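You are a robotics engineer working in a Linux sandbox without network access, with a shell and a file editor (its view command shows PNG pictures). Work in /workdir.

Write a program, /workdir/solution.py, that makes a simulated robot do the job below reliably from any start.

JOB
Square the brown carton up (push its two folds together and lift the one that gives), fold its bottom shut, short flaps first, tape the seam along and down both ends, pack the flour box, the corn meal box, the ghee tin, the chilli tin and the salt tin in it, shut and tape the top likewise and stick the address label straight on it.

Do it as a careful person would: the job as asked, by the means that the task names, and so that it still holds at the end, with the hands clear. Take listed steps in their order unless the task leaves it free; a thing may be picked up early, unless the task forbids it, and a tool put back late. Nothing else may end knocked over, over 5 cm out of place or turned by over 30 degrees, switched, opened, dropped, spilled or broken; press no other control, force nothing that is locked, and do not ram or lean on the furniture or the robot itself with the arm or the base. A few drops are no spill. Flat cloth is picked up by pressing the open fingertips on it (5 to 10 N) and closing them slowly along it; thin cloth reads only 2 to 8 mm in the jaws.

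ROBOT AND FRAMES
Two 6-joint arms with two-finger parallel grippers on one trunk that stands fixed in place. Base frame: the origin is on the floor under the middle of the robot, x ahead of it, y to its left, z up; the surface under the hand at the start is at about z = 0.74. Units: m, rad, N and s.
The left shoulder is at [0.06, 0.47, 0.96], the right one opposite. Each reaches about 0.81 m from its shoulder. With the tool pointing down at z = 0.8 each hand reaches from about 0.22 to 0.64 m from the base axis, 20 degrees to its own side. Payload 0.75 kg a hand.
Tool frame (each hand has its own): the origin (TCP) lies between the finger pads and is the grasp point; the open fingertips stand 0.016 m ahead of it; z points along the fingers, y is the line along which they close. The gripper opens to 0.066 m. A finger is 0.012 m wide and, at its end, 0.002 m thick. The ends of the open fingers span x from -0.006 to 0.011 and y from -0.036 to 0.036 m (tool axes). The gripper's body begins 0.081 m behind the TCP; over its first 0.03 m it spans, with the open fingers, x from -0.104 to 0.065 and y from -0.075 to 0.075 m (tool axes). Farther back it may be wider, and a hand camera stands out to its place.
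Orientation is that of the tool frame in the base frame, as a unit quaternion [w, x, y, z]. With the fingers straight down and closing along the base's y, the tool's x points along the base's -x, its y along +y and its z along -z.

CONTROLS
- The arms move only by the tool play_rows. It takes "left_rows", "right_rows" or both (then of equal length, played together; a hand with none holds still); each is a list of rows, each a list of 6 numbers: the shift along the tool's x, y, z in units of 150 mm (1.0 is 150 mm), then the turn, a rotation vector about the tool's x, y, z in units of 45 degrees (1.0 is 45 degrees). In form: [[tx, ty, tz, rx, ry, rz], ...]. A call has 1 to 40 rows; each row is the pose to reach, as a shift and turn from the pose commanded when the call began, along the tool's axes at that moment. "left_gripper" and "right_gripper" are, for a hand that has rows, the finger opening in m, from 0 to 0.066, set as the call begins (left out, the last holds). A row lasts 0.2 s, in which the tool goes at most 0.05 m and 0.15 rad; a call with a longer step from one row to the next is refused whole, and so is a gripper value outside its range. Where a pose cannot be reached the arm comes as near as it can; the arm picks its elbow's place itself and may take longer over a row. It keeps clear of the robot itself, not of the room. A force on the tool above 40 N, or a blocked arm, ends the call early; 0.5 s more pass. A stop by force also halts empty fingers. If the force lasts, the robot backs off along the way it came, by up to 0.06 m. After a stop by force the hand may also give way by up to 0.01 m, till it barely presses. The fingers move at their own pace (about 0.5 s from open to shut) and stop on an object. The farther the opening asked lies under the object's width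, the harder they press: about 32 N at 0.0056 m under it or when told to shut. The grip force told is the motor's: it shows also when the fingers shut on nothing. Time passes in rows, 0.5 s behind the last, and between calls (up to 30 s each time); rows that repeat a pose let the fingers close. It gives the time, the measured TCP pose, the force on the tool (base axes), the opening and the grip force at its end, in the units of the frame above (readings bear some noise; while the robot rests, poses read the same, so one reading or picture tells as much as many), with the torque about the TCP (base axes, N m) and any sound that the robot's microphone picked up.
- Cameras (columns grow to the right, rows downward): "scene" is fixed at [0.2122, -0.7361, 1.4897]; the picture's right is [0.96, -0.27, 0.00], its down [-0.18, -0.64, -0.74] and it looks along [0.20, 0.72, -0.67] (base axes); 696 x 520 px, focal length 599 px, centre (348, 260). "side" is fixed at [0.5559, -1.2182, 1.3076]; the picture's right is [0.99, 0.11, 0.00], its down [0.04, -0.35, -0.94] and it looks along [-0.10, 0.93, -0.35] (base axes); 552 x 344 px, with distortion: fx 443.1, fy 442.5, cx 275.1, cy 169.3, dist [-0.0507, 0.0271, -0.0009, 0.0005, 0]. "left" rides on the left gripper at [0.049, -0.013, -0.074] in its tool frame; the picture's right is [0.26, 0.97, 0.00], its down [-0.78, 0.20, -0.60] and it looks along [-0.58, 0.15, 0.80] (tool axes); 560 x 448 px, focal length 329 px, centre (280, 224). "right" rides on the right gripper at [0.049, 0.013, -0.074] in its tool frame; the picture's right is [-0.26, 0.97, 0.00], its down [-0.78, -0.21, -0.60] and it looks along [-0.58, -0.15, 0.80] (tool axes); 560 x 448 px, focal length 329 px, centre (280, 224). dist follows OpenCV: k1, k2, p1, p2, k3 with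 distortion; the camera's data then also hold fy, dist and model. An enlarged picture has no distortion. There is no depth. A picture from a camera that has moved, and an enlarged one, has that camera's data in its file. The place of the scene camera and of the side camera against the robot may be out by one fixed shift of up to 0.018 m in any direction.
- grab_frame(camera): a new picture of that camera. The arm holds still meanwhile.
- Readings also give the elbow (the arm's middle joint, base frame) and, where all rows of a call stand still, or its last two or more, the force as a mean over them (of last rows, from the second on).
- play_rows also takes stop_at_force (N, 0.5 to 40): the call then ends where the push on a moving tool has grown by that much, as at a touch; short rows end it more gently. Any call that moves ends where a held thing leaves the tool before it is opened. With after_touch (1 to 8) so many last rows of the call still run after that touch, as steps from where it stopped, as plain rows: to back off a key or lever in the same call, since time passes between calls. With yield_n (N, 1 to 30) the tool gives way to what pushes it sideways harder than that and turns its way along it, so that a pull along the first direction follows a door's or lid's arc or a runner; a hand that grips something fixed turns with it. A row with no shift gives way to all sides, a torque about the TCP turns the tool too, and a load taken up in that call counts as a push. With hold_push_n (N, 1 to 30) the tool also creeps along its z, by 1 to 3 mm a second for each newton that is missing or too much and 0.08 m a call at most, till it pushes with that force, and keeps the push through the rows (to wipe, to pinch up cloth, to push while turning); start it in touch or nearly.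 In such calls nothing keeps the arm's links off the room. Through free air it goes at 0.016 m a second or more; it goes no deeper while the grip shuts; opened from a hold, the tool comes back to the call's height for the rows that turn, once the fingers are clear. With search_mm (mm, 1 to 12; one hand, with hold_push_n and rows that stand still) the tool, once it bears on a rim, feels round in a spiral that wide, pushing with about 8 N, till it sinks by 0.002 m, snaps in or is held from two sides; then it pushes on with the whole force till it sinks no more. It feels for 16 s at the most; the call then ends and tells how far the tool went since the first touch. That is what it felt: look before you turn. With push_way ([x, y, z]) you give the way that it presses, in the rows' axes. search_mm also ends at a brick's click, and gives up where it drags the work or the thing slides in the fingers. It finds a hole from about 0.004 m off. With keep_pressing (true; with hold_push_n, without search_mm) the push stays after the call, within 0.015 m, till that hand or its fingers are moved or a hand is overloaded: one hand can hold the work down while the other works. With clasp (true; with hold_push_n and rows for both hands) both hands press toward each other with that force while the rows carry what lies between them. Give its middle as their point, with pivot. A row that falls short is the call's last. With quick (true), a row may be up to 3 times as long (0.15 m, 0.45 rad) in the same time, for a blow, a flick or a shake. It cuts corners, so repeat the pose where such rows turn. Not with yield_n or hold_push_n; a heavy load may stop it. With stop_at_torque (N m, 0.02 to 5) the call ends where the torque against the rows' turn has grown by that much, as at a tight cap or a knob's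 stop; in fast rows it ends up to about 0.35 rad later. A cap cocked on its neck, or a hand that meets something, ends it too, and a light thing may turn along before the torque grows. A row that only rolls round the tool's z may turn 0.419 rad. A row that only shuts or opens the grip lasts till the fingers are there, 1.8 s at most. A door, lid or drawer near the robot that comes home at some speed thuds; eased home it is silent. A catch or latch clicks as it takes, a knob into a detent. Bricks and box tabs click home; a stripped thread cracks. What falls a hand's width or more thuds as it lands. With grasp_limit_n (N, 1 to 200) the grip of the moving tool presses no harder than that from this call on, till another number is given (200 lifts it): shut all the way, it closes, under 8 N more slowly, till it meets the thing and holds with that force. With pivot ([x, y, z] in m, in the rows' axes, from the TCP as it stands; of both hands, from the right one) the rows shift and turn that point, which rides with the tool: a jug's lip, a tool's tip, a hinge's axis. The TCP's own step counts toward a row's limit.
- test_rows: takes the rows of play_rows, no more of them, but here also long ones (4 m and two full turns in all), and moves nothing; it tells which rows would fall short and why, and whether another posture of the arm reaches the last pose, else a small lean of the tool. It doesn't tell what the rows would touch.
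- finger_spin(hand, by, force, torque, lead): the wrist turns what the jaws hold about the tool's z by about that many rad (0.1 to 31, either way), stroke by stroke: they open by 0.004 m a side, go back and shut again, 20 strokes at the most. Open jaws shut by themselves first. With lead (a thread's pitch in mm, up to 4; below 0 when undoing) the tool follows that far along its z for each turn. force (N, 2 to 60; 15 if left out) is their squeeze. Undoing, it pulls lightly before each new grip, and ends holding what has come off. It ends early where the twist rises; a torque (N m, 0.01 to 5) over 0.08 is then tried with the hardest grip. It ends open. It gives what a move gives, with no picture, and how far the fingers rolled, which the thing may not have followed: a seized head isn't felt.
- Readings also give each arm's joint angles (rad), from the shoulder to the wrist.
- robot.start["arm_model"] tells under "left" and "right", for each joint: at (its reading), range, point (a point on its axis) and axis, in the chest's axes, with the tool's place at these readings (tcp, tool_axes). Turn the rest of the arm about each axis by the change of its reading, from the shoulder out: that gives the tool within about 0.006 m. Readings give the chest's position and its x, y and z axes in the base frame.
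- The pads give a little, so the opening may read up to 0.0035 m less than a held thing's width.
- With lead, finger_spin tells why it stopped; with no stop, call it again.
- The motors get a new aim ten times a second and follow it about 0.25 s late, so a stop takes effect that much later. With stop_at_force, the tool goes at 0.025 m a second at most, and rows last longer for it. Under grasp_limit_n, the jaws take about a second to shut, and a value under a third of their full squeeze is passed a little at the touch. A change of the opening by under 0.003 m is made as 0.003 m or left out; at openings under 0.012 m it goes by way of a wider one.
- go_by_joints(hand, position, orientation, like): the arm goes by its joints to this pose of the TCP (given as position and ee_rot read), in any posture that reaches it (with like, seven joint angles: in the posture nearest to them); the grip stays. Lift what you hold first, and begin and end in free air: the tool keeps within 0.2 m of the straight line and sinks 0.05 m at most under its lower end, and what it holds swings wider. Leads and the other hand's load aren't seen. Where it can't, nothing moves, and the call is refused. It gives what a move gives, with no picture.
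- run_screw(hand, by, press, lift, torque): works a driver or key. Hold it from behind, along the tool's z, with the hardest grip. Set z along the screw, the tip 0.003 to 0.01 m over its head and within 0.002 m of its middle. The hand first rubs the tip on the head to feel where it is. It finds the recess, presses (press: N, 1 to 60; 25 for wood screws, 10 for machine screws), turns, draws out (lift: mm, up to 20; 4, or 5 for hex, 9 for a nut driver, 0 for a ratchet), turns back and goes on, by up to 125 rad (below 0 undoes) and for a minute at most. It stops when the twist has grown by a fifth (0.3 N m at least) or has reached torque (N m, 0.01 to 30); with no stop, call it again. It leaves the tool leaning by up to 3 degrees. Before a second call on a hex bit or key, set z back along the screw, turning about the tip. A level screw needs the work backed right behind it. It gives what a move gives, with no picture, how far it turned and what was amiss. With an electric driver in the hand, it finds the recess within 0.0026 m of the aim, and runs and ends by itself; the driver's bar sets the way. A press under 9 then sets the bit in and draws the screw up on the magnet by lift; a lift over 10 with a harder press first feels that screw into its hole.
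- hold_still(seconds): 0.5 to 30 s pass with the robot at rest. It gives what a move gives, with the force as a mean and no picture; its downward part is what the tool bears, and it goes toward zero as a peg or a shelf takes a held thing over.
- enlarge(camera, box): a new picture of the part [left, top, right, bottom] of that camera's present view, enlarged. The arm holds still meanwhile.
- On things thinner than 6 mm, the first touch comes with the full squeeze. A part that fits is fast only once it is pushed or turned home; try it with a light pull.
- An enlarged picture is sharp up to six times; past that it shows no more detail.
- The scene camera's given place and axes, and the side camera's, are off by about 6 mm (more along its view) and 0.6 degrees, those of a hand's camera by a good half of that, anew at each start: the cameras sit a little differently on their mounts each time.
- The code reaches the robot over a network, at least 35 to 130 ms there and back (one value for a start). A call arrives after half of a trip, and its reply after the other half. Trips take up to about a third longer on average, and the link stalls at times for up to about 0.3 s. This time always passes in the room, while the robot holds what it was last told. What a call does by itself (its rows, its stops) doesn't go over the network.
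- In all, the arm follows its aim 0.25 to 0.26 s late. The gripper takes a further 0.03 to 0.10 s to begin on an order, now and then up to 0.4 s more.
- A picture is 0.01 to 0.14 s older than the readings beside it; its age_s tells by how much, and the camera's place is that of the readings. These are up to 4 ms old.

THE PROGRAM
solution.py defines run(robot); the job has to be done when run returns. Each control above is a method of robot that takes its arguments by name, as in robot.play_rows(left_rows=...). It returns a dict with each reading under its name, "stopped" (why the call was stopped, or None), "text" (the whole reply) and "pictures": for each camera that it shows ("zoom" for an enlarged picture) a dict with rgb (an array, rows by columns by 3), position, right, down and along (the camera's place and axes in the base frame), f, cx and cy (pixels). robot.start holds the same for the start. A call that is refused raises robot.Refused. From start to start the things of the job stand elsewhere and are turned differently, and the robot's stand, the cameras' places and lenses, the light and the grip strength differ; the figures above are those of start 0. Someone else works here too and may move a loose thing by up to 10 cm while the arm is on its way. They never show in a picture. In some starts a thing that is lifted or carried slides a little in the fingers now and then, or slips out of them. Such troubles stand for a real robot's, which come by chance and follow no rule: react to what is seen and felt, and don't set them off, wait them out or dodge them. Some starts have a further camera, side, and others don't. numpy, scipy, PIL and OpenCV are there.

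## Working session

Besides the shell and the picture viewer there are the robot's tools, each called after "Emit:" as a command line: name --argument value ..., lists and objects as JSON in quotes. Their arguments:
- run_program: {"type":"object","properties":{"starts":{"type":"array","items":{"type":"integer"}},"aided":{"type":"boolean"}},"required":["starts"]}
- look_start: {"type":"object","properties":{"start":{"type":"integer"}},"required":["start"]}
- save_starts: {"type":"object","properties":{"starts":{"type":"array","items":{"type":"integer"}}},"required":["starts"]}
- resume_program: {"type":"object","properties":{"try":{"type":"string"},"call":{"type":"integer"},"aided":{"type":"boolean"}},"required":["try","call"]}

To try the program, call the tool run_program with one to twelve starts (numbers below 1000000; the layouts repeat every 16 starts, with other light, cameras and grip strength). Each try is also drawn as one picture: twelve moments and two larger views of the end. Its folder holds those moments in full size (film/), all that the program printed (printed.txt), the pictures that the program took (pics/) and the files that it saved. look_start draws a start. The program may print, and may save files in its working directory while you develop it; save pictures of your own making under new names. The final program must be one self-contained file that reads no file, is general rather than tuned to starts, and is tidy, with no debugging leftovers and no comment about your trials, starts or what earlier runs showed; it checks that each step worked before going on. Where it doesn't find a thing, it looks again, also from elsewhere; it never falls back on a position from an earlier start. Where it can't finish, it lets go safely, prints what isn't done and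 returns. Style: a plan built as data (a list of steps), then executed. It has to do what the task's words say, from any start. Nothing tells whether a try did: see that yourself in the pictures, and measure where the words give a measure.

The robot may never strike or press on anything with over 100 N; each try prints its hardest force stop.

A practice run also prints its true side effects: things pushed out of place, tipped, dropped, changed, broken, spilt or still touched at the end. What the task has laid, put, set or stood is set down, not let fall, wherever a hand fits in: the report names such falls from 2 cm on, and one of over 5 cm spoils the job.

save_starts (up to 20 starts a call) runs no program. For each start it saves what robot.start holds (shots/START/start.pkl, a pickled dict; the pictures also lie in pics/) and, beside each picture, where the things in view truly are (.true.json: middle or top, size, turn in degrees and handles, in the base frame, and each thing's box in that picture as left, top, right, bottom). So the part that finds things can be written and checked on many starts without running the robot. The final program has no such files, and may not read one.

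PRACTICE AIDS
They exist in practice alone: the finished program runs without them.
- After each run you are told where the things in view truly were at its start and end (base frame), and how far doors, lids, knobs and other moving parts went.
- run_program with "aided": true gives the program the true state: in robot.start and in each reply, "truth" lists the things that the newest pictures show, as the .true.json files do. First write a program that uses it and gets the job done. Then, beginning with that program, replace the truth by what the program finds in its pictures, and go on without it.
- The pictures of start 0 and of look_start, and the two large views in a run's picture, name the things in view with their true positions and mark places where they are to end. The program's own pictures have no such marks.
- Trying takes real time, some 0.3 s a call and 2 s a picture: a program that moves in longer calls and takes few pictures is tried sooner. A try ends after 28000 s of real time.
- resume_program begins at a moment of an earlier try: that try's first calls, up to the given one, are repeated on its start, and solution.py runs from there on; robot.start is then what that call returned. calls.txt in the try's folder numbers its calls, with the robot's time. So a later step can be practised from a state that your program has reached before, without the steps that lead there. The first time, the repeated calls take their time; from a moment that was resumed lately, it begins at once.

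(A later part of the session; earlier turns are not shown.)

```bash
cd /workdir/dev && ls -la . old && wc -l *.py && cat b && cat core.py
```

```text
.:
total 176
drwxr-xr-x 3 agent agent  4096 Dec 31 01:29 .
drwxr-xr-x 8 agent agent  4096 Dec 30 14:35 ..
-rwxr-xr-x 1 agent agent   211 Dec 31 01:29 b
-rw-r--r-- 1 agent agent  2215 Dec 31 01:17 c1.py
-rw-r--r-- 1 agent agent 14512 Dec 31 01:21 core.py
-rw-r--r-- 1 agent agent  6326 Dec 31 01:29 dbg.py
-rw-r--r-- 1 agent agent  2756 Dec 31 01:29 dry.py
-rw-r--r-- 1 agent agent  1583 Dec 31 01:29 dryhook.py
-rw-r--r-- 1 agent agent  8091 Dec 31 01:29 j0.py
-rw-r--r-- 1 agent agent  9323 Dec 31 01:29 j1.py
-rw-r--r-- 1 agent agent 13616 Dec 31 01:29 j2.py
-rwxr-xr-x 1 agent agent    95 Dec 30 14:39 lg
-rwxr-xr-x 1 agent agent   105 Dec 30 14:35 mk.sh
-rwxr-xr-x 1 agent agent  1462 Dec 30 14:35 mont.py
-rw-r--r-- 1 agent agent   522 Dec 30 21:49 off.py
drwxr-xr-x 2 agent agent  4096 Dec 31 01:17 old
-rw-r--r-- 1 agent agent  1397 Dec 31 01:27 p1.py
-rw-r--r-- 1 agent agent   310 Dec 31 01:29 plan.py
-rw-r--r-- 1 agent agent  5330 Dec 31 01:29 poses.py
-rw-r--r-- 1 agent agent   956 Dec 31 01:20 recal.py
-rw-r--r-- 1 agent agent  1373 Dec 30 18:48 topv.py
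-rw-r--r-- 1 agent agent  1822 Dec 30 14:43 ut.py
-rw-r--r-- 1 agent agent   766 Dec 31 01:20 v1.py
-rw-r--r-- 1 agent agent   766 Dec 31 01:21 v2.py
-rw-r--r-- 1 agent agent   607 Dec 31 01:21 v3.py
-rw-r--r-- 1 agent agent  1020 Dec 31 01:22 v4.py
-rw-r--r-- 1 agent agent   350 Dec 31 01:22 v5.py
-rw-r--r-- 1 agent agent   153 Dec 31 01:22 v6.py
-rw-r--r-- 1 agent agent 15712 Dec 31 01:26 vis.py
-rw-r--r-- 1 agent agent  2634 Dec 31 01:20 vt.py

old:
total 336
drwxr-xr-x 2 agent agent  4096 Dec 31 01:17 .
drwxr-xr-x 3 agent agent  4096 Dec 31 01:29 ..
-rw-r--r-- 1 agent agent 12912 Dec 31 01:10 core.py
-rw-r--r-- 1 agent agent  6169 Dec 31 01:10 dbg.py
-rw-r--r-- 1 agent agent   950 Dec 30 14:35 e1.py
-rw-r--r-- 1 agent agent  1331 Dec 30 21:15 e10.py
-rw-r--r-- 1 agent agent   285 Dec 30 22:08 e11.py
-rw-r--r-- 1 agent agent  1478 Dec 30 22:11 e12.py
-rw-r--r-- 1 agent agent  1280 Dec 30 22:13 e13.py
-rw-r--r-- 1 agent agent  1318 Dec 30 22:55 e14.py
-rw-r--r-- 1 agent agent  1375 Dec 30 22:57 e15.py
-rw-r--r-- 1 agent agent  2057 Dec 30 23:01 e16.py
-rw-r--r-- 1 agent agent  2387 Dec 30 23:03 e17.py
-rw-r--r-- 1 agent agent  1832 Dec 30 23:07 e18.py
-rw-r--r-- 1 agent agent  1609 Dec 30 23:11 e19.py
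-rw-r--r-- 1 agent agent  1016 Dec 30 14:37 e2.py
-rw-r--r-- 1 agent agent   820 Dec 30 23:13 e20.py
-rw-r--r-- 1 agent agent  3632 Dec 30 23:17 e21.py
-rw-r--r-- 1 agent agent  3532 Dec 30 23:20 e22.py
-rw-r--r-- 1 agent agent   161 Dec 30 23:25 e23.py
-rw-r--r-- 1 agent agent   655 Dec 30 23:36 e24.py
-rw-r--r-- 1 agent agent   625 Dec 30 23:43 e25.py
-rw-r--r-- 1 agent agent    85 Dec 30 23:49 e26.py
-rw-r--r-- 1 agent agent   420 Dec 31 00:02 e27.py
-rw-r--r-- 1 agent agent  3066 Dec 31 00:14 e28.py
-rw-r--r-- 1 agent agent  2783 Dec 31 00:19 e29.py
-rw-r--r-- 1 agent agent  1605 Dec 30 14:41 e3.py
-rw-r--r-- 1 agent agent  1369 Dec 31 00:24 e30.py
-rw-r--r-- 1 agent agent  2891 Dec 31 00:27 e31.py
-rw-r--r-- 1 agent agent  1916 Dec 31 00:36 e32.py
-rw-r--r-- 1 agent agent  2489 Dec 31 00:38 e33.py
-rw-r--r-- 1 agent agent  2268 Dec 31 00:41 e34.py
-rw-r--r-- 1 agent agent  3131 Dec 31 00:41 e35.py
-rw-r--r-- 1 agent agent   564 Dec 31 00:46 e36.py
-rw-r--r-- 1 agent agent  1313 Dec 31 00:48 e37.py
-rw-r--r-- 1 agent agent  1714 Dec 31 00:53 e38.py
-rw-r--r-- 1 agent agent  2112 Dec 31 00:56 e39.py
-rw-r--r-- 1 agent agent  1932 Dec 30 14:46 e4.py
-rw-r--r-- 1 agent agent  1447 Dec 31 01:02 e40.py
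-rw-r--r-- 1 agent agent  1618 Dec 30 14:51 e5.py
-rw-r--r-- 1 agent agent  3310 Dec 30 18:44 e6.py
-rw-r--r-- 1 agent agent  1875 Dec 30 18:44 e7.py
-rw-r--r-- 1 agent agent   605 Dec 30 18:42 e8.py
-rw-r--r-- 1 agent agent   287 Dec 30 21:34 e9.py
-rw-r--r-- 1 agent agent  1173 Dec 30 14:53 fit1.py
-rw-r--r-- 1 agent agent   759 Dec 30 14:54 fit2.py
-rw-r--r-- 1 agent agent   802 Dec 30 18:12 fit3.py
-rw-r--r-- 1 agent agent  1063 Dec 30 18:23 fit4.py
-rw-r--r-- 1 agent agent  1479 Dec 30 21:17 fit5.py
-rw-r--r-- 1 agent agent   691 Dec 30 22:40 gun.py
-rw-r--r-- 1 agent agent 11117 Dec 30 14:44 lib0.py
-rw-r--r-- 1 agent agent  3356 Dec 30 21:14 lib1.py
-rw-r--r-- 1 agent agent  1387 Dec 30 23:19 r1.py
-rw-r--r-- 1 agent agent   706 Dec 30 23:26 r2.py
-rw-r--r-- 1 agent agent   739 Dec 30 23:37 r3.py
-rw-r--r-- 1 agent agent   365 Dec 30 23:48 r4.py
-rw-r--r-- 1 agent agent   783 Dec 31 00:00 r5.py
-rw-r--r-- 1 agent agent   698 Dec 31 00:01 r6.py
-rw-r--r-- 1 agent agent   706 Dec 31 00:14 r7.py
-rw-r--r-- 1 agent agent   835 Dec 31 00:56 r8.py
-rw-r--r-- 1 agent agent  5259 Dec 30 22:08 s1.py
-rw-r--r-- 1 agent agent  4269 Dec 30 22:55 s2.py
-rw-r--r-- 1 agent agent  5717 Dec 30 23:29 s3.py
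-rw-r--r-- 1 agent agent  8576 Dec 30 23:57 s4.py
-rw-r--r-- 1 agent agent  4076 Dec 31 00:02 s5.py
-rw-r--r-- 1 agent agent   761 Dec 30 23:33 tab.py
-rw-r--r-- 1 agent agent   989 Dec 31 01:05 v1.py
-rw-r--r-- 1 agent agent  2380 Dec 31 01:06 v2.py
-rw-r--r-- 1 agent agent   800 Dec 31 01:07 v3.py
-rw-r--r-- 1 agent agent  2063 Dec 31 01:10 v4.py
-rw-r--r-- 1 agent agent  9147 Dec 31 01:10 vis.py
   41 c1.py
  358 core.py
  114 dbg.py
   37 dry.py
   22 dryhook.py
  172 j0.py
  200 j1.py
  266 j2.py
   31 mont.py
   14 off.py
   17 p1.py
   10 plan.py
  116 poses.py
   17 recal.py
   22 topv.py
   28 ut.py
   11 v1.py
   17 v2.py
    8 v3.py
   17 v4.py
    7 v5.py
    3 v6.py
  281 vis.py
   38 vt.py
 1847 total
#!/bin/bash
# b [extra python lines]: builds the development solution
cd /workdir/dev; printf '%s\n' "$@" > /tmp/extra.py
./mk.sh core.py vis.py j0.py j1.py poses.py $(ls j[2-9].py) plan.py dbg.py /tmp/extra.py
import collections
import copy
import itertools
import math

import cv2
import numpy as np
from scipy.ndimage import map_coordinates
from scipy.spatial.transform import Rotation

rad, deg = math.radians, math.degrees
X, Y, UP = np.eye(3)
TABLE = 0.74
TIP = 0.016


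class Trouble(Exception):
    """A step did not work and cannot be mended."""


# ---------------------------------------------------------------- geometry

def unit(v):
    v = np.asarray(v, float)
    return v / np.linalg.norm(v)


def heading(angle):
    return np.array([math.cos(angle), math.sin(angle), 0.0])


def wrap(angle, period=2 * math.pi):
    return (angle + period / 2) % period - period / 2


def rotm(axis, angle):
    x, y, z = unit(axis)
    K = np.array([[0, -z, y], [z, 0, -x], [-y, x, 0]])
    return np.eye(3) + math.sin(angle) * K + (1 - math.cos(angle)) * K @ K


def rotvec(R):
    return Rotation.from_matrix(R).as_rotvec()


def pose(p, R=None):
    T = np.eye(4)
    T[:3, 3] = p
    if R is not None:
        T[:3, :3] = R
    return T


def level(p, yaw):
    return pose(p, rotm(UP, yaw))


def inv(T):
    return pose(-T[:3, :3].T @ T[:3, 3], T[:3, :3].T)


def at(T, p):
    return np.asarray(p, float) @ T[:3, :3].T + T[:3, 3]


def axes(z, y=None, x=None):
    """The rotation with this z axis whose y (or x) axis lies nearest to the one given."""
    z = unit(z)
    if y is not None:
        y = unit(np.asarray(y, float) - z * np.dot(y, z))
        return np.column_stack([np.cross(y, z), y, z])
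    x = unit(np.asarray(x, float) - z * np.dot(x, z))
    return np.column_stack([x, np.cross(z, x), z])


def slant(degrees, toward):
    """The direction that leans so far from straight down toward a level one."""
    return -UP * math.cos(rad(degrees)) + np.asarray(toward) * math.sin(rad(degrees))


def tip(p, R):
    """The tool pose whose fingertips stand at p."""
    return pose(np.asarray(p, float) - TIP * R[:, 2], R)


def shifted(T, d):
    return pose(T[:3, 3] + np.asarray(d, float), T[:3, :3])


def backed(T, d):
    return shifted(T, -d * T[:3, 2])


def swung(T, point, axis, angle):
    R = rotm(axis, angle)
    return pose(point + R @ (T[:3, 3] - point), R @ T[:3, :3])


def blend(A, B, s):
    turn = Rotation.from_rotvec(s * rotvec(A[:3, :3].T @ B[:3, :3])).as_matrix()
    return pose(A[:3, 3] + s * (B[:3, 3] - A[:3, 3]), A[:3, :3] @ turn)


def carried(T, A, B):
    """T, shifted and turned on the spot as much as it takes from A to B."""
    return pose(T[:3, 3] + B[:3, 3] - A[:3, 3], B[:3, :3] @ A[:3, :3].T @ T[:3, :3])


def twist(v):
    return pose(v[3:], Rotation.from_rotvec(v[:3]).as_matrix())


def yaw_of(T):
    return math.atan2(T[1, 0], T[0, 0])


def apart(A, B):
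    return np.linalg.norm(A[:3, 3] - B[:3, 3]), np.linalg.norm(rotvec(A[:3, :3].T @ B[:3, :3]))


def camera_pose(picture):
    return pose(picture["position"], np.column_stack([picture[k] for k in ("right", "down", "along")]))


# ---------------------------------------------------------------- the arms

REACH = 0.585
JOINTS = [0, 1, 3, 4, 5, 6]
STIFFNESS = np.array([65.0, 300, 300, 30, 80, 13])
HAND = np.array([[0, 0.036, TIP], [0, -0.036, TIP], [0, 0.075, -0.078], [0, -0.075, -0.078], [0.066, 0, -0.075],
                 [-0.11, 0, -0.10], [-0.11, 0, -0.145], [0.04, 0, -0.2], [-0.04, 0, -0.2]])


class Arm:
    """One arm: its kinematics, its readings, where it is meant to be (aim) and what it was told (cmd)."""

    def __init__(self, name, start):
        model, chest = start["arm_model"][name], np.array(start["chest position"])
        self.name = name
        self.side = 1 if name == "left" else -1
        self.zero = np.array(model["at"])[JOINTS]
        self.limits = np.array(model["range"])[JOINTS]
        self.points = np.array(model["point"])[JOINTS] + chest
        self.axes = np.array([unit(model["axis"][i]) for i in JOINTS])
        R = np.array(model["tool_axes"]).T
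        self.home = pose(np.array(model["tcp"]) + chest, axes(R[:, 2], y=R[:, 1]))
        self.shoulder = self.points[1]
        self.offset, self.lens = np.zeros(6), np.zeros(6)
        self.park = pose([0.33, 0.33 * self.side, 1.03], axes(-UP, y=Y))
        self.hold(None)
        self.read(start)
        self.rebase()
        self.mount = inv(self.reading) @ camera_pose(start["pictures"][name])

    def read(self, reply):
        n = self.name
        w, x, y, z = reply[n + "_ee_rot"]
        self.reading = pose(reply[n + "_position"], Rotation.from_quat([x, y, z, w]).as_matrix())
        self.q = np.array(reply[n + "_joint angles"])[JOINTS]
        self.T = self.corrected(self.reading, self.q, self.offset)
        self.gap = reply[n + "_finger_gap"]

    def corrected(self, T, q, offset):
        """Where the tool is when it reads T at the joint readings q, if these are out by offset."""
        return carried(T, self.fk(q - self.offset)[0], self.fk(q - self.offset + offset)[0])

    def calibrate(self, offset, lens):
        """Take over by how much the joints' readings and the place of the hand's camera are out."""
        self.aim = carried(self.aim, self.fk(self.q_aim)[0], self.fk(self.q_aim - self.offset + offset)[0])
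        self.offset, self.lens = offset, lens
        self.T = self.corrected(self.reading, self.q, offset)

    def hold(self, weight, middle=(0, 0, 0), contact=(0, 0, TIP)):
        """Note what the hand carries: its weight (N), its middle and the point that it pushes with (tool frame)."""
        self.burden, self.contact = (weight or 0.0, np.array(middle, float)), np.array(contact, float)

    def rebase(self):
        self.aim, self.cmd = self.T, self.reading
        self.q_aim = self.ik(self.T, self.q)[0]
        self.slack, self.push, self.trim = np.zeros(6), np.zeros(3), np.zeros(3)

    @property
    def tips(self):
        return at(self.T, [0, 0, TIP])

    @property
    def lag(self):
        """How far the fingertips are short of their aim."""
        return at(self.aim, [0, 0, TIP]) - self.tips

    def fk(self, q):
        R, t = np.eye(3), np.zeros(3)
        points, lines = np.empty((6, 3)), np.empty((6, 3))
        for i in range(6):
            points[i], lines[i] = R @ self.points[i] + t, R @ self.axes[i]
            R = R @ rotm(self.axes[i], q[i] + self.offset[i] - self.zero[i])
            t = points[i] - R @ self.points[i]
        return pose(t, R) @ self.home, points, lines

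    def ik(self, T, q, rounds=40):
        q = np.array(q, float)
        for _ in range(rounds):
            F, points, lines = self.fk(q)
            e = np.r_[T[:3, 3] - F[:3, 3], 0.2 * rotvec(T[:3, :3] @ F[:3, :3].T)]
            if np.linalg.norm(e) < 1e-4:
                break
            J = np.vstack([np.cross(lines, F[:3, 3] - points).T, 0.2 * lines.T])
            d = J.T @ np.linalg.solve(J @ J.T + 1e-4 * np.eye(6), e)
            q = np.clip(q + d * min(1, 0.4 / np.abs(d).max()), self.limits[:, 0], self.limits[:, 1])
        return q, np.linalg.norm(e)

    def postures(self, T):
        """The joint angles, elbow up, that reach T."""
        found = []
        for roll in (-2.2, -0.7, 0.7, 2.2):
            for bend in (-1.0, 1.0):
                for spin in (-1.6, 1.6):
                    q, miss = self.ik(T, [0.6, 0.3, 1.5, roll, bend, spin], 25)
                    if miss < 3e-4 and all(np.abs(q - other).max() > 0.1 for other in found):
                        found.append(q)
        return found

    def room(self, q, poses):
        """How far (rad) the joints stay from their limits and from a stretched wrist along poses; -1 if out of reach."""
        least, T = 1.0, self.fk(q)[0]
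        for goal in poses:
            d, a = apart(T, goal)
            n = max(1, math.ceil(max(d / 0.04, a / 0.15)))
            for i in range(n):
                nxt, miss = self.ik(blend(T, goal, (i + 1) / n), q, 12)
                if miss > 3e-4 or np.abs(nxt - q).max() > 0.7:
                    return -1.0
                q = nxt
                least = min(least, (q - self.limits[:, 0]).min(), (self.limits[:, 1] - q).min(), abs(q[4]))
            T = goal
        return least

    def route(self, q_goal):
        """Poses on which the joints of the wrist turn evenly to q_goal while no part of the hand sinks on the way."""
        ends = self.aim, self.fk(q_goal)[0]
        lowest = [at(T, HAND)[:, 2].min() for T in ends]
        n = math.ceil(max(apart(*ends)[0] / 0.035, np.abs(q_goal - self.q_aim).max() / 0.1, 1))
        poses = []
        for s in np.arange(1, n + 1) / n:
            q = self.q_aim + s * (q_goal - self.q_aim)
            for _ in range(8):
                F, points, lines = self.fk(q)
                e = blend(*ends, s)[:3, 3] - F[:3, 3]
                e[2] = lowest[0] + s * (lowest[1] - lowest[0]) - at(F, HAND)[:, 2].min()
                J = np.cross(lines[:3], F[:3, 3] - points[:3]).T
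                q[:3] += np.clip(J.T @ np.linalg.solve(J @ J.T + 2e-3 * np.eye(3), e), -0.2, 0.2)
                q[2] = np.clip(q[2], 0.6, 2.8)
            poses.append(self.fk(q)[0])
        return poses[:-1] + [ends[1]]

    def span(self, T):
        """How far the wrist is from the shoulder with the tool at T."""
        return np.linalg.norm(at(T, [0, 0, -0.2]) - self.shoulder)

    def gaze(self, eye, target, down=-UP):
        """The tool pose that puts the hand's camera at eye, with target in its picture above the fingers."""
        return pose(eye, axes(np.asarray(target) - eye, y=down) @ rotm(X, -0.2)) @ inv(self.mount)

    def give(self, way):
        """How far (m) the fingertips yield along way for each newton along it."""
        F, points, lines = self.fk(self.q_aim)
        return float(((np.cross(lines, at(F, self.contact) - points) @ way) ** 2 / STIFFNESS).sum())

    def advance(self, T, push):
        """Aim at T with this push at the fingertips; returns the pose to command, which leads by the joints' give."""
        q, _ = self.ik(shifted(T, self.trim), self.q_aim)
        F, points, lines = self.fk(q)
        lever = np.cross(lines[1], points[4] - points[1])[2]
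        low = np.array([-0.003, min(0.068 * lever, -0.008), -0.016, -0.003, -0.004, -0.004])
        high = np.array([0.003, 0.010 * lever, 0.0, 0.003, 0.004, 0.004])
        give = np.cross(lines, at(F, self.contact) - points) / STIFFNESS[:, None]
        sag = np.cross(lines, at(F, self.burden[1]) - points)[:, 2] * self.burden[0] / STIFFNESS
        self.slack = np.clip(self.slack + 3 * (q - self.q_aim) + 4 * give @ (push - self.push), low, high)
        self.aim, self.q_aim, self.push = T, q, push
        return carried(shifted(T, self.trim), F, self.fk(q - self.offset + self.slack + sag + give @ push)[0])


class Bot:
    """Moves both arms through absolute poses."""

    def __init__(self, robot):
        self.robot = robot
        self.last = robot.start
        self.L, self.R = Arm("left", robot.start), Arm("right", robot.start)
        self.arms = (self.L, self.R)

    def took(self, reply):
        self.last = reply
        for arm in self.arms:
            arm.read(reply)
        return reply

    def ready(self, arm, poses):
        """Take the arm through free air to the first of poses, in a posture from which it can follow the others."""
        arm.trim = np.zeros(3)
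        for _ in range(3):
            if arm.room(arm.q_aim, poses) > 0.15:
                self.move({arm: poses[0]}, step=0.04, turn=0.13)
            else:
                scored = [(min(arm.room(q, poses), 0.3) - 0.03 * np.abs(q - arm.q).sum(), tuple(q)) for q in arm.postures(poses[0])]
                if not scored or max(scored)[0] < -0.5:
                    break
                self.move({arm: arm.route(np.array(max(scored)[1]))[:-1] + [poses[0]]}, step=0.04, turn=0.14)
            arm.q_aim = arm.ik(arm.aim, arm.q)[0]
            if apart(arm.T, poses[0])[0] < 0.03 and arm.room(arm.q_aim, poses) > 0:
                return
        raise Trouble(f"the {arm.name} arm cannot reach its work")

    def settle(self, *arms):
        """Make up, in the moves that follow, for how far these hands rest from their aims in free air."""
        for arm in arms:
            arm.trim = np.clip(arm.trim + arm.lag, -0.02, 0.02)

    def move(self, ways, grips=None, pushes=None, step=0.03, turn=0.11, rest=0, **options):
        """Take each arm in ways through its poses, together. Returns why it was stopped, or None."""
        grips, pushes = grips or {}, pushes or {}
        ways = {arm: [w] if isinstance(w, np.ndarray) else list(w) for arm, w in ways.items()}
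        for arm in list(grips) + list(pushes):
            ways.setdefault(arm, [arm.aim])
        legs = max(len(w) for w in ways.values())
        ways = {arm: [arm.aim] + w + [w[-1]] * (legs - len(w)) for arm, w in ways.items()}
        aims = {arm: [] for arm in ways}
        for i in range(legs):
            spans = [apart(w[i], w[i + 1]) for w in ways.values()]
            n = max(1, *(math.ceil(max(d / step, a / turn)) for d, a in spans))
            for arm, w in ways.items():
                aims[arm] += [blend(w[i], w[i + 1], (j + 1) / n) for j in range(n)]
        cmds = {}
        for arm, poses in aims.items():
            first, last = arm.push, np.asarray(pushes.get(arm, np.zeros(3)), float)
            cmds[arm] = [arm.cmd] + [arm.advance(T, first + (last - first) * (j + 1) / len(poses)) for j, T in enumerate(poses)]
        rows = {arm: [] for arm in ways}
        for i in range(len(next(iter(aims.values())))):
            spans = [apart(c[i], c[i + 1]) for c in cmds.values()]
            n = max(1, *(math.ceil(max(d / min(0.048, step + 0.008), a / 0.145)) for d, a in spans))
            for arm, c in cmds.items():
                rows[arm] += [blend(c[i], c[i + 1], (j + 1) / n) for j in range(n)]
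        for arm in rows:
            rows[arm] += rows[arm][-1:] * rest
        for i in range(0, len(next(iter(rows.values()))), 40):
            call = dict(options)
            for arm, poses in rows.items():
                steps = [inv(arm.cmd) @ T for T in poses[i:i + 40]]
                call[arm.name + "_rows"] = [np.r_[D[:3, 3] / 0.15, rotvec(D[:3, :3]) / (math.pi / 4)].tolist() for D in steps]
                arm.cmd = poses[i:i + 40][-1]
                if i == 0 and arm in grips:
                    call[arm.name + "_gripper"] = float(grips[arm])
            if self.took(self.robot.play_rows(**call))["stopped"]:
                for arm in rows:
                    arm.rebase()
                break
        return self.last["stopped"]
```

```bash
cd /workdir/dev && cat j0.py j1.py
```

```text
# ---------------------------------------------------------------- finding things

GOODS = ("flour box", "corn meal box", "ghee tin", "chilli tin", "salt tin")
ARM_DOUBT = [0.012, 0.012, 0.015, 0.03, 0.03, 0.05] + [0.006] * 3 + [0.002] * 3
PLATFORM = 0.17


class Job(Bot):
    """The robot, and what it has found out about the things on the table."""

    def __init__(self, robot):
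        super().__init__(robot)
        self.box, self.shear, self.spots, self.sites, self.upright = None, None, {}, {}, False
        self.near = self.far = self.left = None

    def view(self, arm):
        return View(self.robot.grab_frame(camera=arm.name)["pictures"][arm.name], arm)

    def aim_at(self, arm, target, lean=15, distance=0.36, swing=0):
        """The pose for a picture of target from the side of the arm's shoulder, or as near to that as the arm reaches."""
        target = np.array([*target[:2], TABLE + 0.02])
        out = heading(math.atan2(*(target - arm.shoulder)[1::-1]) + rad(swing))
        for more in (0, 10, -10, 20, -20, 30):
            T = arm.gaze(target - distance * slant(lean + more, out), target, -out)
            if 0.25 < arm.span(T) < REACH and at(T, HAND)[:, 0].min() > 0.08:
                break
        return T

    def look(self, arm, target, *how):
        self.ready(arm, [self.aim_at(arm, target, *how)])
        return self.view(arm)

    def park(self, *arms):
        for arm in arms or self.arms:
            self.ready(arm, [arm.park])

    def wait(self, seconds):
        self.took(self.robot.hold_still(seconds=seconds))


def cardboard(views):
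    return [view.colour("brown") * (1 - view.colour("orange")) for view in views]


def spot_flat_carton(job, attempt):
    """Roughly where the flat carton lies, give or take a half turn."""
    views = []
    for arm in job.arms:
        views.append(job.look(arm, [0.42, 0.06 + 0.12 * attempt * arm.side], 25, 0.42))
        job.park(arm)
    masks = cardboard(views)
    seeds = [[*p, a] for p in blobs(views, masks, TABLE, 0.3) for a in np.radians(range(0, 180, 15))]
    return search(placed([FLAT.reshape(-1, 3)]), seeds, [0.02, 0.02, 0.1], views, masks)[:1]


def varied_looks(arm, target, count=7):
    """Poses that show target and differ in their joint angles as much as can be."""
    found = []
    for x, y, z, roll in itertools.product((0.24, 0.33, 0.42), (-0.06, 0.06, 0.18, 0.3), (1.08, 1.15), range(-120, 121, 40)):
        T = arm.gaze(np.array([x, target[1] + arm.side * y, z]), target, -heading(rad(roll)))
        hand = at(T, HAND)
        if hand[:, 2].min() > 0.93 and 0.15 < hand[:, 0].min() and hand[:, 0].max() < target[0] + 0.1 and arm.span(T) < REACH:
            q, miss = arm.ik(T, [0.8, 0.3, 1.3, 0, 1.3, 0.5], 20)
            if miss < 3e-4 and q[4] > 0 and arm.room(q, [T]) > 0.3:
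                found.append((q, T))
    chosen = found[:1]
    while len(chosen) < min(count, len(found)):
        chosen.append(max(found, key=lambda f: min(np.linalg.norm((f[0] - q) * [2, 2, 2, 1, 1.5, 0.6]) for q, _ in chosen)))
    return [T for _, T in sorted(chosen, key=lambda f: f[0][5])]


def calibrate(job):
    """Find the flat carton, and from many views of it by how much the joints' readings and the cameras are out."""
    job.park()
    job.move({}, grips={job.L: 0.066, job.R: 0.066})
    errors = lambda x, arm: np.split(x[3:15] if arm is job.L else x[15:], 2)
    for attempt in range(3):
        for guess in spot_flat_carton(job, attempt):
            views = []
            for arm in job.arms:
                for T in varied_looks(arm, np.array([*guess[:2], TABLE])):
                    job.ready(arm, [T])
                    views.append(job.view(arm))
                job.park(arm)
            masks, cameras = cardboard(views), lambda x: [view.placed(*errors(x, view.arm)) for view in views]
            x, share, n = max((fit(placed(FLAT), np.r_[guess - [0, 0, half], np.zeros(24)], [0.05, 0.05, 0.2] + 2 * ARM_DOUBT, views, masks,
                                   (60, 45, 32, 24, 16, 12, 8, 6, 4, 4, 4), cameras) for half in (0, math.pi)), key=lambda f: f[1])
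            log("   calibrated", x[:3], round(share, 2), n, mm(x[3:15]), mm(x[15:]))  #D
            if share > 0.7:
                for arm in job.arms:
                    arm.calibrate(*errors(x, arm))
                for view, camera in zip(views, cameras(x)):
                    view.camera = camera
                job.box = level([*x[:2], TABLE], x[2])
                check_flat(job)  #D
                job.near = -table_edge(views, -X, (-0.46, -0.15), (-0.4, 0.6), -PLATFORM)
                job.far = max(job.near + 0.36, at(job.box, FLAT)[..., 0].max())
                return
    raise Trouble("the carton could not be found and measured")


def may_lie(job, name):
    """A test of whether a thing may be at a place, given where the others are."""
    def test(p):
        others = [F for other, F in job.spots.items() if other != name and F[2, 3] == TABLE]
        side = p[1] > -0.05 if name in GOODS else p[1] < (job.spots["tape gun"][1, 3] - 0.05 if name == "label" else 0)
        return side and p[0] > job.near - 0.02 and all(np.linalg.norm(p - F[:2, 3]) > 0.04 for F in others)
    return test


def seek(job, name, views=()):
    """Find a thing: in the views at hand, else where it was seen last, else all over its side of the table."""
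    arm = job.L if name in GOODS else job.R
    targets = [[x, y] for y in ((0.3, 0.5, 0.12) if arm is job.L else (-0.2, -0.4)) for x in (0.3, 0.46, 0.62)]
    looks = [(job.spots[name][:2, 3], 15, 0.34, swing) for swing in (0, 45) if name in job.spots]
    looks += [(target, lean, 0.38, swing) for lean, swing in ((20, 0), (30, -30 * arm.side)) for target in targets]
    F = find(name, views, may_lie(job, name))
    while F is None and looks:
        F = find(name, [job.look(arm, *looks.pop(0))], may_lie(job, name))
    if F is None:
        raise Trouble(f"the {name} was not found")
    job.spots[name] = F
    check_spot(job, name)  #D
    return F


def survey(job):
    """Find the goods, the tape gun, the label and the table's left edge."""
    views = [job.look(job.L, [job.near + x, y], 20, 0.38) for x, y in ((0.12, 0.28), (0.12, 0.5), (0.35, 0.5), (0.35, 0.28))]
    job.left = table_edge(views, Y, (0.5, 0.85), (job.near, job.near + 0.4), 0.56)
    for name in GOODS:
        seek(job, name, views)
    job.park(job.L)
    views = [job.look(job.R, [job.near + 0.25, y], 20, 0.38) for y in (-0.2, -0.38)]
    for name in ("tape gun", "label"):
        seek(job, name, views)
    job.park(job.R)


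def measure(job, shape, guess, doubt, height):
    """Look at the carton with both hands and fit shape to it; the first three values are its x, y and yaw."""
    guess = np.array(guess, float)
    for attempt in range(3):
        views, middle = [], np.array([*guess[:2], TABLE + height / 2])
        for arm in job.arms:
            eye = [max(middle[0] - 0.1, 0.24) + 0.03 * attempt, middle[1] + arm.side * 0.27, TABLE + 0.33 + 0.4 * height]
            job.ready(arm, [arm.gaze(np.array(eye), middle)])
            views.append(job.view(arm))
        masks, start = cardboard(views), guess
        for _ in range(2):
            x, share, n = fit(shape, start, doubt, views, masks, (30, 22, 16, 12, 8, 6, 5, 5))
            log("   measure", mm(x[:2]), np.degrees(x[2:]).round(1), round(share, 2), n, "views", views[0].n)  #D
            if share > 0.55 and n > 60:
                job.box = level([*x[:2], TABLE], x[2])
                return x
            seeds = [np.r_[guess[:2] + d, guess[2] + a, guess[3:]] for d in itertools.product((-0.08, 0, 0.08), repeat=2) for a in (-0.4, 0, 0.4)]
            start = search(shape, seeds, [0.02, 0.02, 0.1] + [0] * (len(guess) - 3), views, masks)[0]
        guess = start
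    raise Trouble("the carton could not be measured")


def values_of(F):
    return [*F[:2, 3], yaw_of(F)]


def measure_flat(job):
    """Find the flat carton again."""
    measure(job, placed(FLAT), values_of(job.box), [0.03, 0.03, 0.15], 0)
    check_flat(job)  #D
    return job.box


# ---------------------------------------------------------------- room to work

BOX_DISCS = [(x, 0, 0.036, 0.042) for x in (-0.027, 0, 0.027)]
DISCS = {
    "flour box": BOX_DISCS, "corn meal box": BOX_DISCS,
    "ghee tin": [(0, 0, 0.027, 0.042)], "chilli tin": [(0, 0, 0.023, 0.036)], "salt tin": [(0, 0, 0.023, 0.036)],
    "tape gun": [(0.035, 0.009, 0.056, 0.058), (0.1, -0.03, 0.025, 0.058), (0.14, -0.05, 0.018, 0.058)]
    + [(x, -0.017, 0.015, 0.046) for x in np.arange(-0.145, -0.02, 0.02)],
    "label": [(0.026, 0, 0.08, 0.078), (-0.03, 0, 0.048, 0.078)],
}
FINGERS = np.array([[x, s * y, z] for s in (-1, 1) for x, y, z in ((0, 0.036, TIP), (0.011, 0.038, 0), (-0.011, 0.038, 0),
                                                                   (0.018, 0.044, -0.025), (-0.018, 0.044, -0.025), (0, 0.055, -0.05))])


def discs(job, names):
    """These things as upright discs: x, y, radius and top."""
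    return np.array([[*at(job.spots[name], [x, y, 0])[:2], r, TABLE + top] for name in names for x, y, r, top in DISCS[name]] + [[9, 9, 0, 0]])


def clearance(points, obstacles):
    beside = np.linalg.norm(points[..., None, :2] - obstacles[:, :2], axis=-1) - obstacles[:, 2]
    return np.maximum(beside, points[..., None, 2] - obstacles[:, 3]).min((-1, -2))


def rim_points(long, wide, z=0.0):
    """Points round a rectangle."""
    ts = np.linspace(-0.5, 0.5, 9)
    return np.array([[long * a, wide * b, z] for t in ts for s in (-0.5, 0.5) for a, b in ((t, s), (s, t))])


def hand_points(poses):
    return np.concatenate([at(T, np.vstack([FINGERS, HAND[2:]])) for T in poses])


Work = collections.namedtuple("Work", "left right outline support")


def margins(job, work, frames):
    """By how much, at each of these frames, the work stays in reach, on the table and clear of gun, label and robot."""
    frames = np.array(frames)
    world = lambda p: np.einsum("nij,pj->npi", frames[:, :3, :3], np.array(p)) + frames[:, None, :3, 3]
    outline = world(work.outline)
    points = np.concatenate([outline, world(hand_points(work.left + work.right))], 1)
    reach = [REACH - np.linalg.norm(world([at(T, [0, 0, -0.2]) for T in poses]) - arm.shoulder, axis=2).max(1)
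             for arm, poses in zip(job.arms, (work.left, work.right)) if poses]
    return np.array(reach + [frames[:, 0, 3] - job.near - work.support, job.far + 0.01 - outline[..., 0].max(1),
                             np.maximum(points[..., 0] - PLATFORM, points[..., 2] - 0.84).min(1) - 0.005,
                             clearance(points, discs(job, ("tape gun", "label"))) - 0.008])


def suits(job, work, F):
    return margins(job, work, [F]).min() > 0


def site(job, work, yaws, liked):
    """The frame that leaves the work the widest margin and, of those with enough, lies nearest to the one liked."""
    frames = [level([x, y, TABLE], rad(a)) for x in np.arange(job.near + work.support - 0.02, job.far - 0.1, 0.01)
              for y in np.arange(-0.08, 0.22, 0.01) for a in yaws]
    least = np.concatenate([margins(job, work, frames[i:i + 200]).min(0) for i in range(0, len(frames), 200)])
    far = [np.linalg.norm(F[:2, 3] - liked[:2, 3]) + 0.15 * abs(wrap(yaw_of(F) - yaw_of(liked))) for F in frames]
    best = frames[np.argmax(np.minimum(least, 0.012) - 0.05 * np.array(far))]
    log("   site", mm(best[:2, 3]), round(deg(yaw_of(best))), mm(margins(job, work, [best])[:, 0]))  #D
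    return best


# ---------------------------------------------------------------- the goods

def grip_of(name, lean):
    """The tool's pose on one of the goods, whose x axis points to the wrist's side."""
    return tip([0, 0, THINGS[name].size[2] - 0.019], axes(slant(lean, -X), x=X))


def facing(job, name, lean):
    """The frame of one of the goods, turned as far as it looks the same, that leaves the hand most room."""
    F, L = job.spots[name], job.L
    home = math.atan2(*(L.shoulder - F[:3, 3])[1::-1])
    turns = np.radians(range(-90, 91, 15)) if "tin" in name else wrap(yaw_of(F) - home + np.array([0, math.pi]))
    others = discs(job, [other for other in job.spots if other != name])
    if job.upright:
        others = np.vstack([others, [[*p[:2], 0.01, TABLE + 0.15] for p in at(job.box, rim_points(0.33, 0.27))]])

    def merit(turn):
        T = level(F[:3, 3], home + turn) @ grip_of(name, lean)
        return min(clearance(hand_points([T]), others), REACH - L.span(T), 0.015) - 0.005 * abs(turn)

    return level(F[:3, 3], home + max(turns, key=merit))


def within_reach(job, T):
    """T, leant by up to 8 degrees about the fingertips if that brings the wrist within reach."""
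    out = np.cross(UP, T[:3, 3] - job.L.shoulder)
    for lean in (0, 3, 6, 8):
        leant = swung(T, at(T, [0, 0, TIP]), out, -rad(lean))
        if job.L.span(leant) < REACH - 0.005:
            break
    return leant


def above(arm, T, height):
    """T raised by height, and drawn in toward the shoulder as far as the arm needs."""
    T, inward = shifted(T, height * UP), unit((arm.shoulder - T[:3, 3]) * [1, 1, 0])
    while arm.span(T) > REACH:
        T = shifted(T, 0.005 * inward)
    return T


def draw_near(job, name):
    """Slide a thing that is out of the grip's reach toward the shoulder, with the shut fingers on its top."""
    L, F = job.L, job.spots[name]
    out = unit((F[:3, 3] - L.shoulder) * [1, 1, 0])
    T = tip(F[:3, 3] + THINGS[name].size[2] * UP, axes(slant(38, out), x=-out))
    way = np.linalg.norm((F[:3, 3] - L.shoulder)[:2]) - 0.56
    job.ready(L, [shifted(T, 0.08 * UP - 0.06 * out), T, shifted(T, -way * out)])
    job.move({L: shifted(T, 0.02 * UP)}, grips={L: 0})
    job.settle(L)
    job.move({L: T}, pushes={L: -5 * UP}, step=0.008)
    job.move({L: shifted(T, -way * out)}, pushes={L: -5 * UP - 3 * out}, step=0.01)
    job.move({L: shifted(L.aim, 0.08 * UP)}, grips={L: 0.066})
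    job.spots[name] = shifted(F, -way * out)


def pick(job, name, lean):
    """Take one of the goods in the left hand and lift it a little. Returns its frame as it was taken, or None."""
    L, H = job.L, grip_of(name, lean)
    seek(job, name)
    F = facing(job, name, lean)
    if L.span(within_reach(job, F @ H)) > REACH + 0.004:
        return draw_near(job, name)
    T = within_reach(job, F @ H)
    job.ready(L, [above(L, T, 0.15), T])
    job.move({L: above(L, T, 0.05)}, grips={L: 0.066})
    F = track(name, job.view(L), F)
    if F is None:
        job.move({L: above(L, T, 0.15)})
        return None
    job.spots[name], T = F, within_reach(job, F @ H)
    job.settle(L)
    job.move({L: [above(L, T, 0.035), T]}, step=0.012)
    brief("at " + name, "L", False)  #D
    if abs(L.lag[2]) < 0.008:
        job.move({}, grips={L: 0}, rest=5, grasp_limit_n=15)
        brief("shut", "L", False)  #D
        if holds(job, name) and not job.move({L: above(L, F @ H, 0.03)}, step=0.012):
            L.hold(1.2)
            return F
    job.move({}, grips={L: 0.066}, rest=2)
    job.move({L: above(L, T, 0.15)})
    return None


def holds(job, name):
    return abs(job.L.gap - THINGS[name].size[1] + 0.001) < 0.005


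def transfer(job, name, goal, lean, height):
    """Bring one of the goods to the frame goal(), over everything up to this height, and set it down there."""
    L, H = job.L, grip_of(name, lean)
    for _ in range(6):
        F = pick(job, name, lean)
        if F is None:
            continue
        G = goal(F)
        rise = TABLE + height - G[2, 3]
        L.trim = np.zeros(3)
        T = within_reach(job, G @ H)
        stopped = job.move({L: above(L, F @ H, height)}, step=0.02)
        if not stopped:
            job.ready(L, [above(L, T, rise), T])
        if not stopped and holds(job, name):
            job.settle(L)
            stopped = job.move({L: shifted(T, 0.002 * UP)}, step=0.012, rest=1)
        brief("down " + name, "L", False)  #D
        L.hold(None)
        if not stopped and holds(job, name):
            job.move({}, grips={L: min(L.gap + 0.01, 0.066)}, rest=2)
            job.move({L: above(L, T, 0.05)}, step=0.015)
            job.move({L: above(L, T, max(rise, 0.12))})
            job.spots[name] = G
            return
        job.move({L: above(L, L.aim, max(TABLE + 0.2 - L.tips[2], 0.0))}, grips={L: 0.066})
    raise Trouble(f"the {name} could not be picked up and carried")


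def set_aside(job, name, taken, box):
    """Move one of the goods to the nearest spot that is clear of the points taken, of the box and of the others."""
    def goal(F):
        others = discs(job, [other for other in GOODS if other != name])
        size = THINGS[name].size[0] / 2
        spots = np.array([[x, y, TABLE] for x in np.arange(max(job.near + 0.02 + size, 0.27), 0.58, 0.01)
                          for y in np.arange(0.3, job.left - 0.02 - size, 0.01)])
        gaps = np.minimum.reduce([clearance(spots[:, None], others) - size - 0.035,
                                  np.linalg.norm(spots[:, None, :2] - taken[:, :2], axis=2).min(1) - size - 0.025,
                                  np.linalg.norm(spots[:, None, :2] - box[:, :2], axis=2).min(1) - 0.11])
        best = np.argmax(np.minimum(gaps, 0.015) - 0.03 * np.linalg.norm(spots - F[:3, 3], axis=1))
        log("   aside", name, mm(spots[best]), mm(gaps[best]))  #D
        return level(spots[best], yaw_of(F))

    transfer(job, name, goal, 0, 0.065)
```

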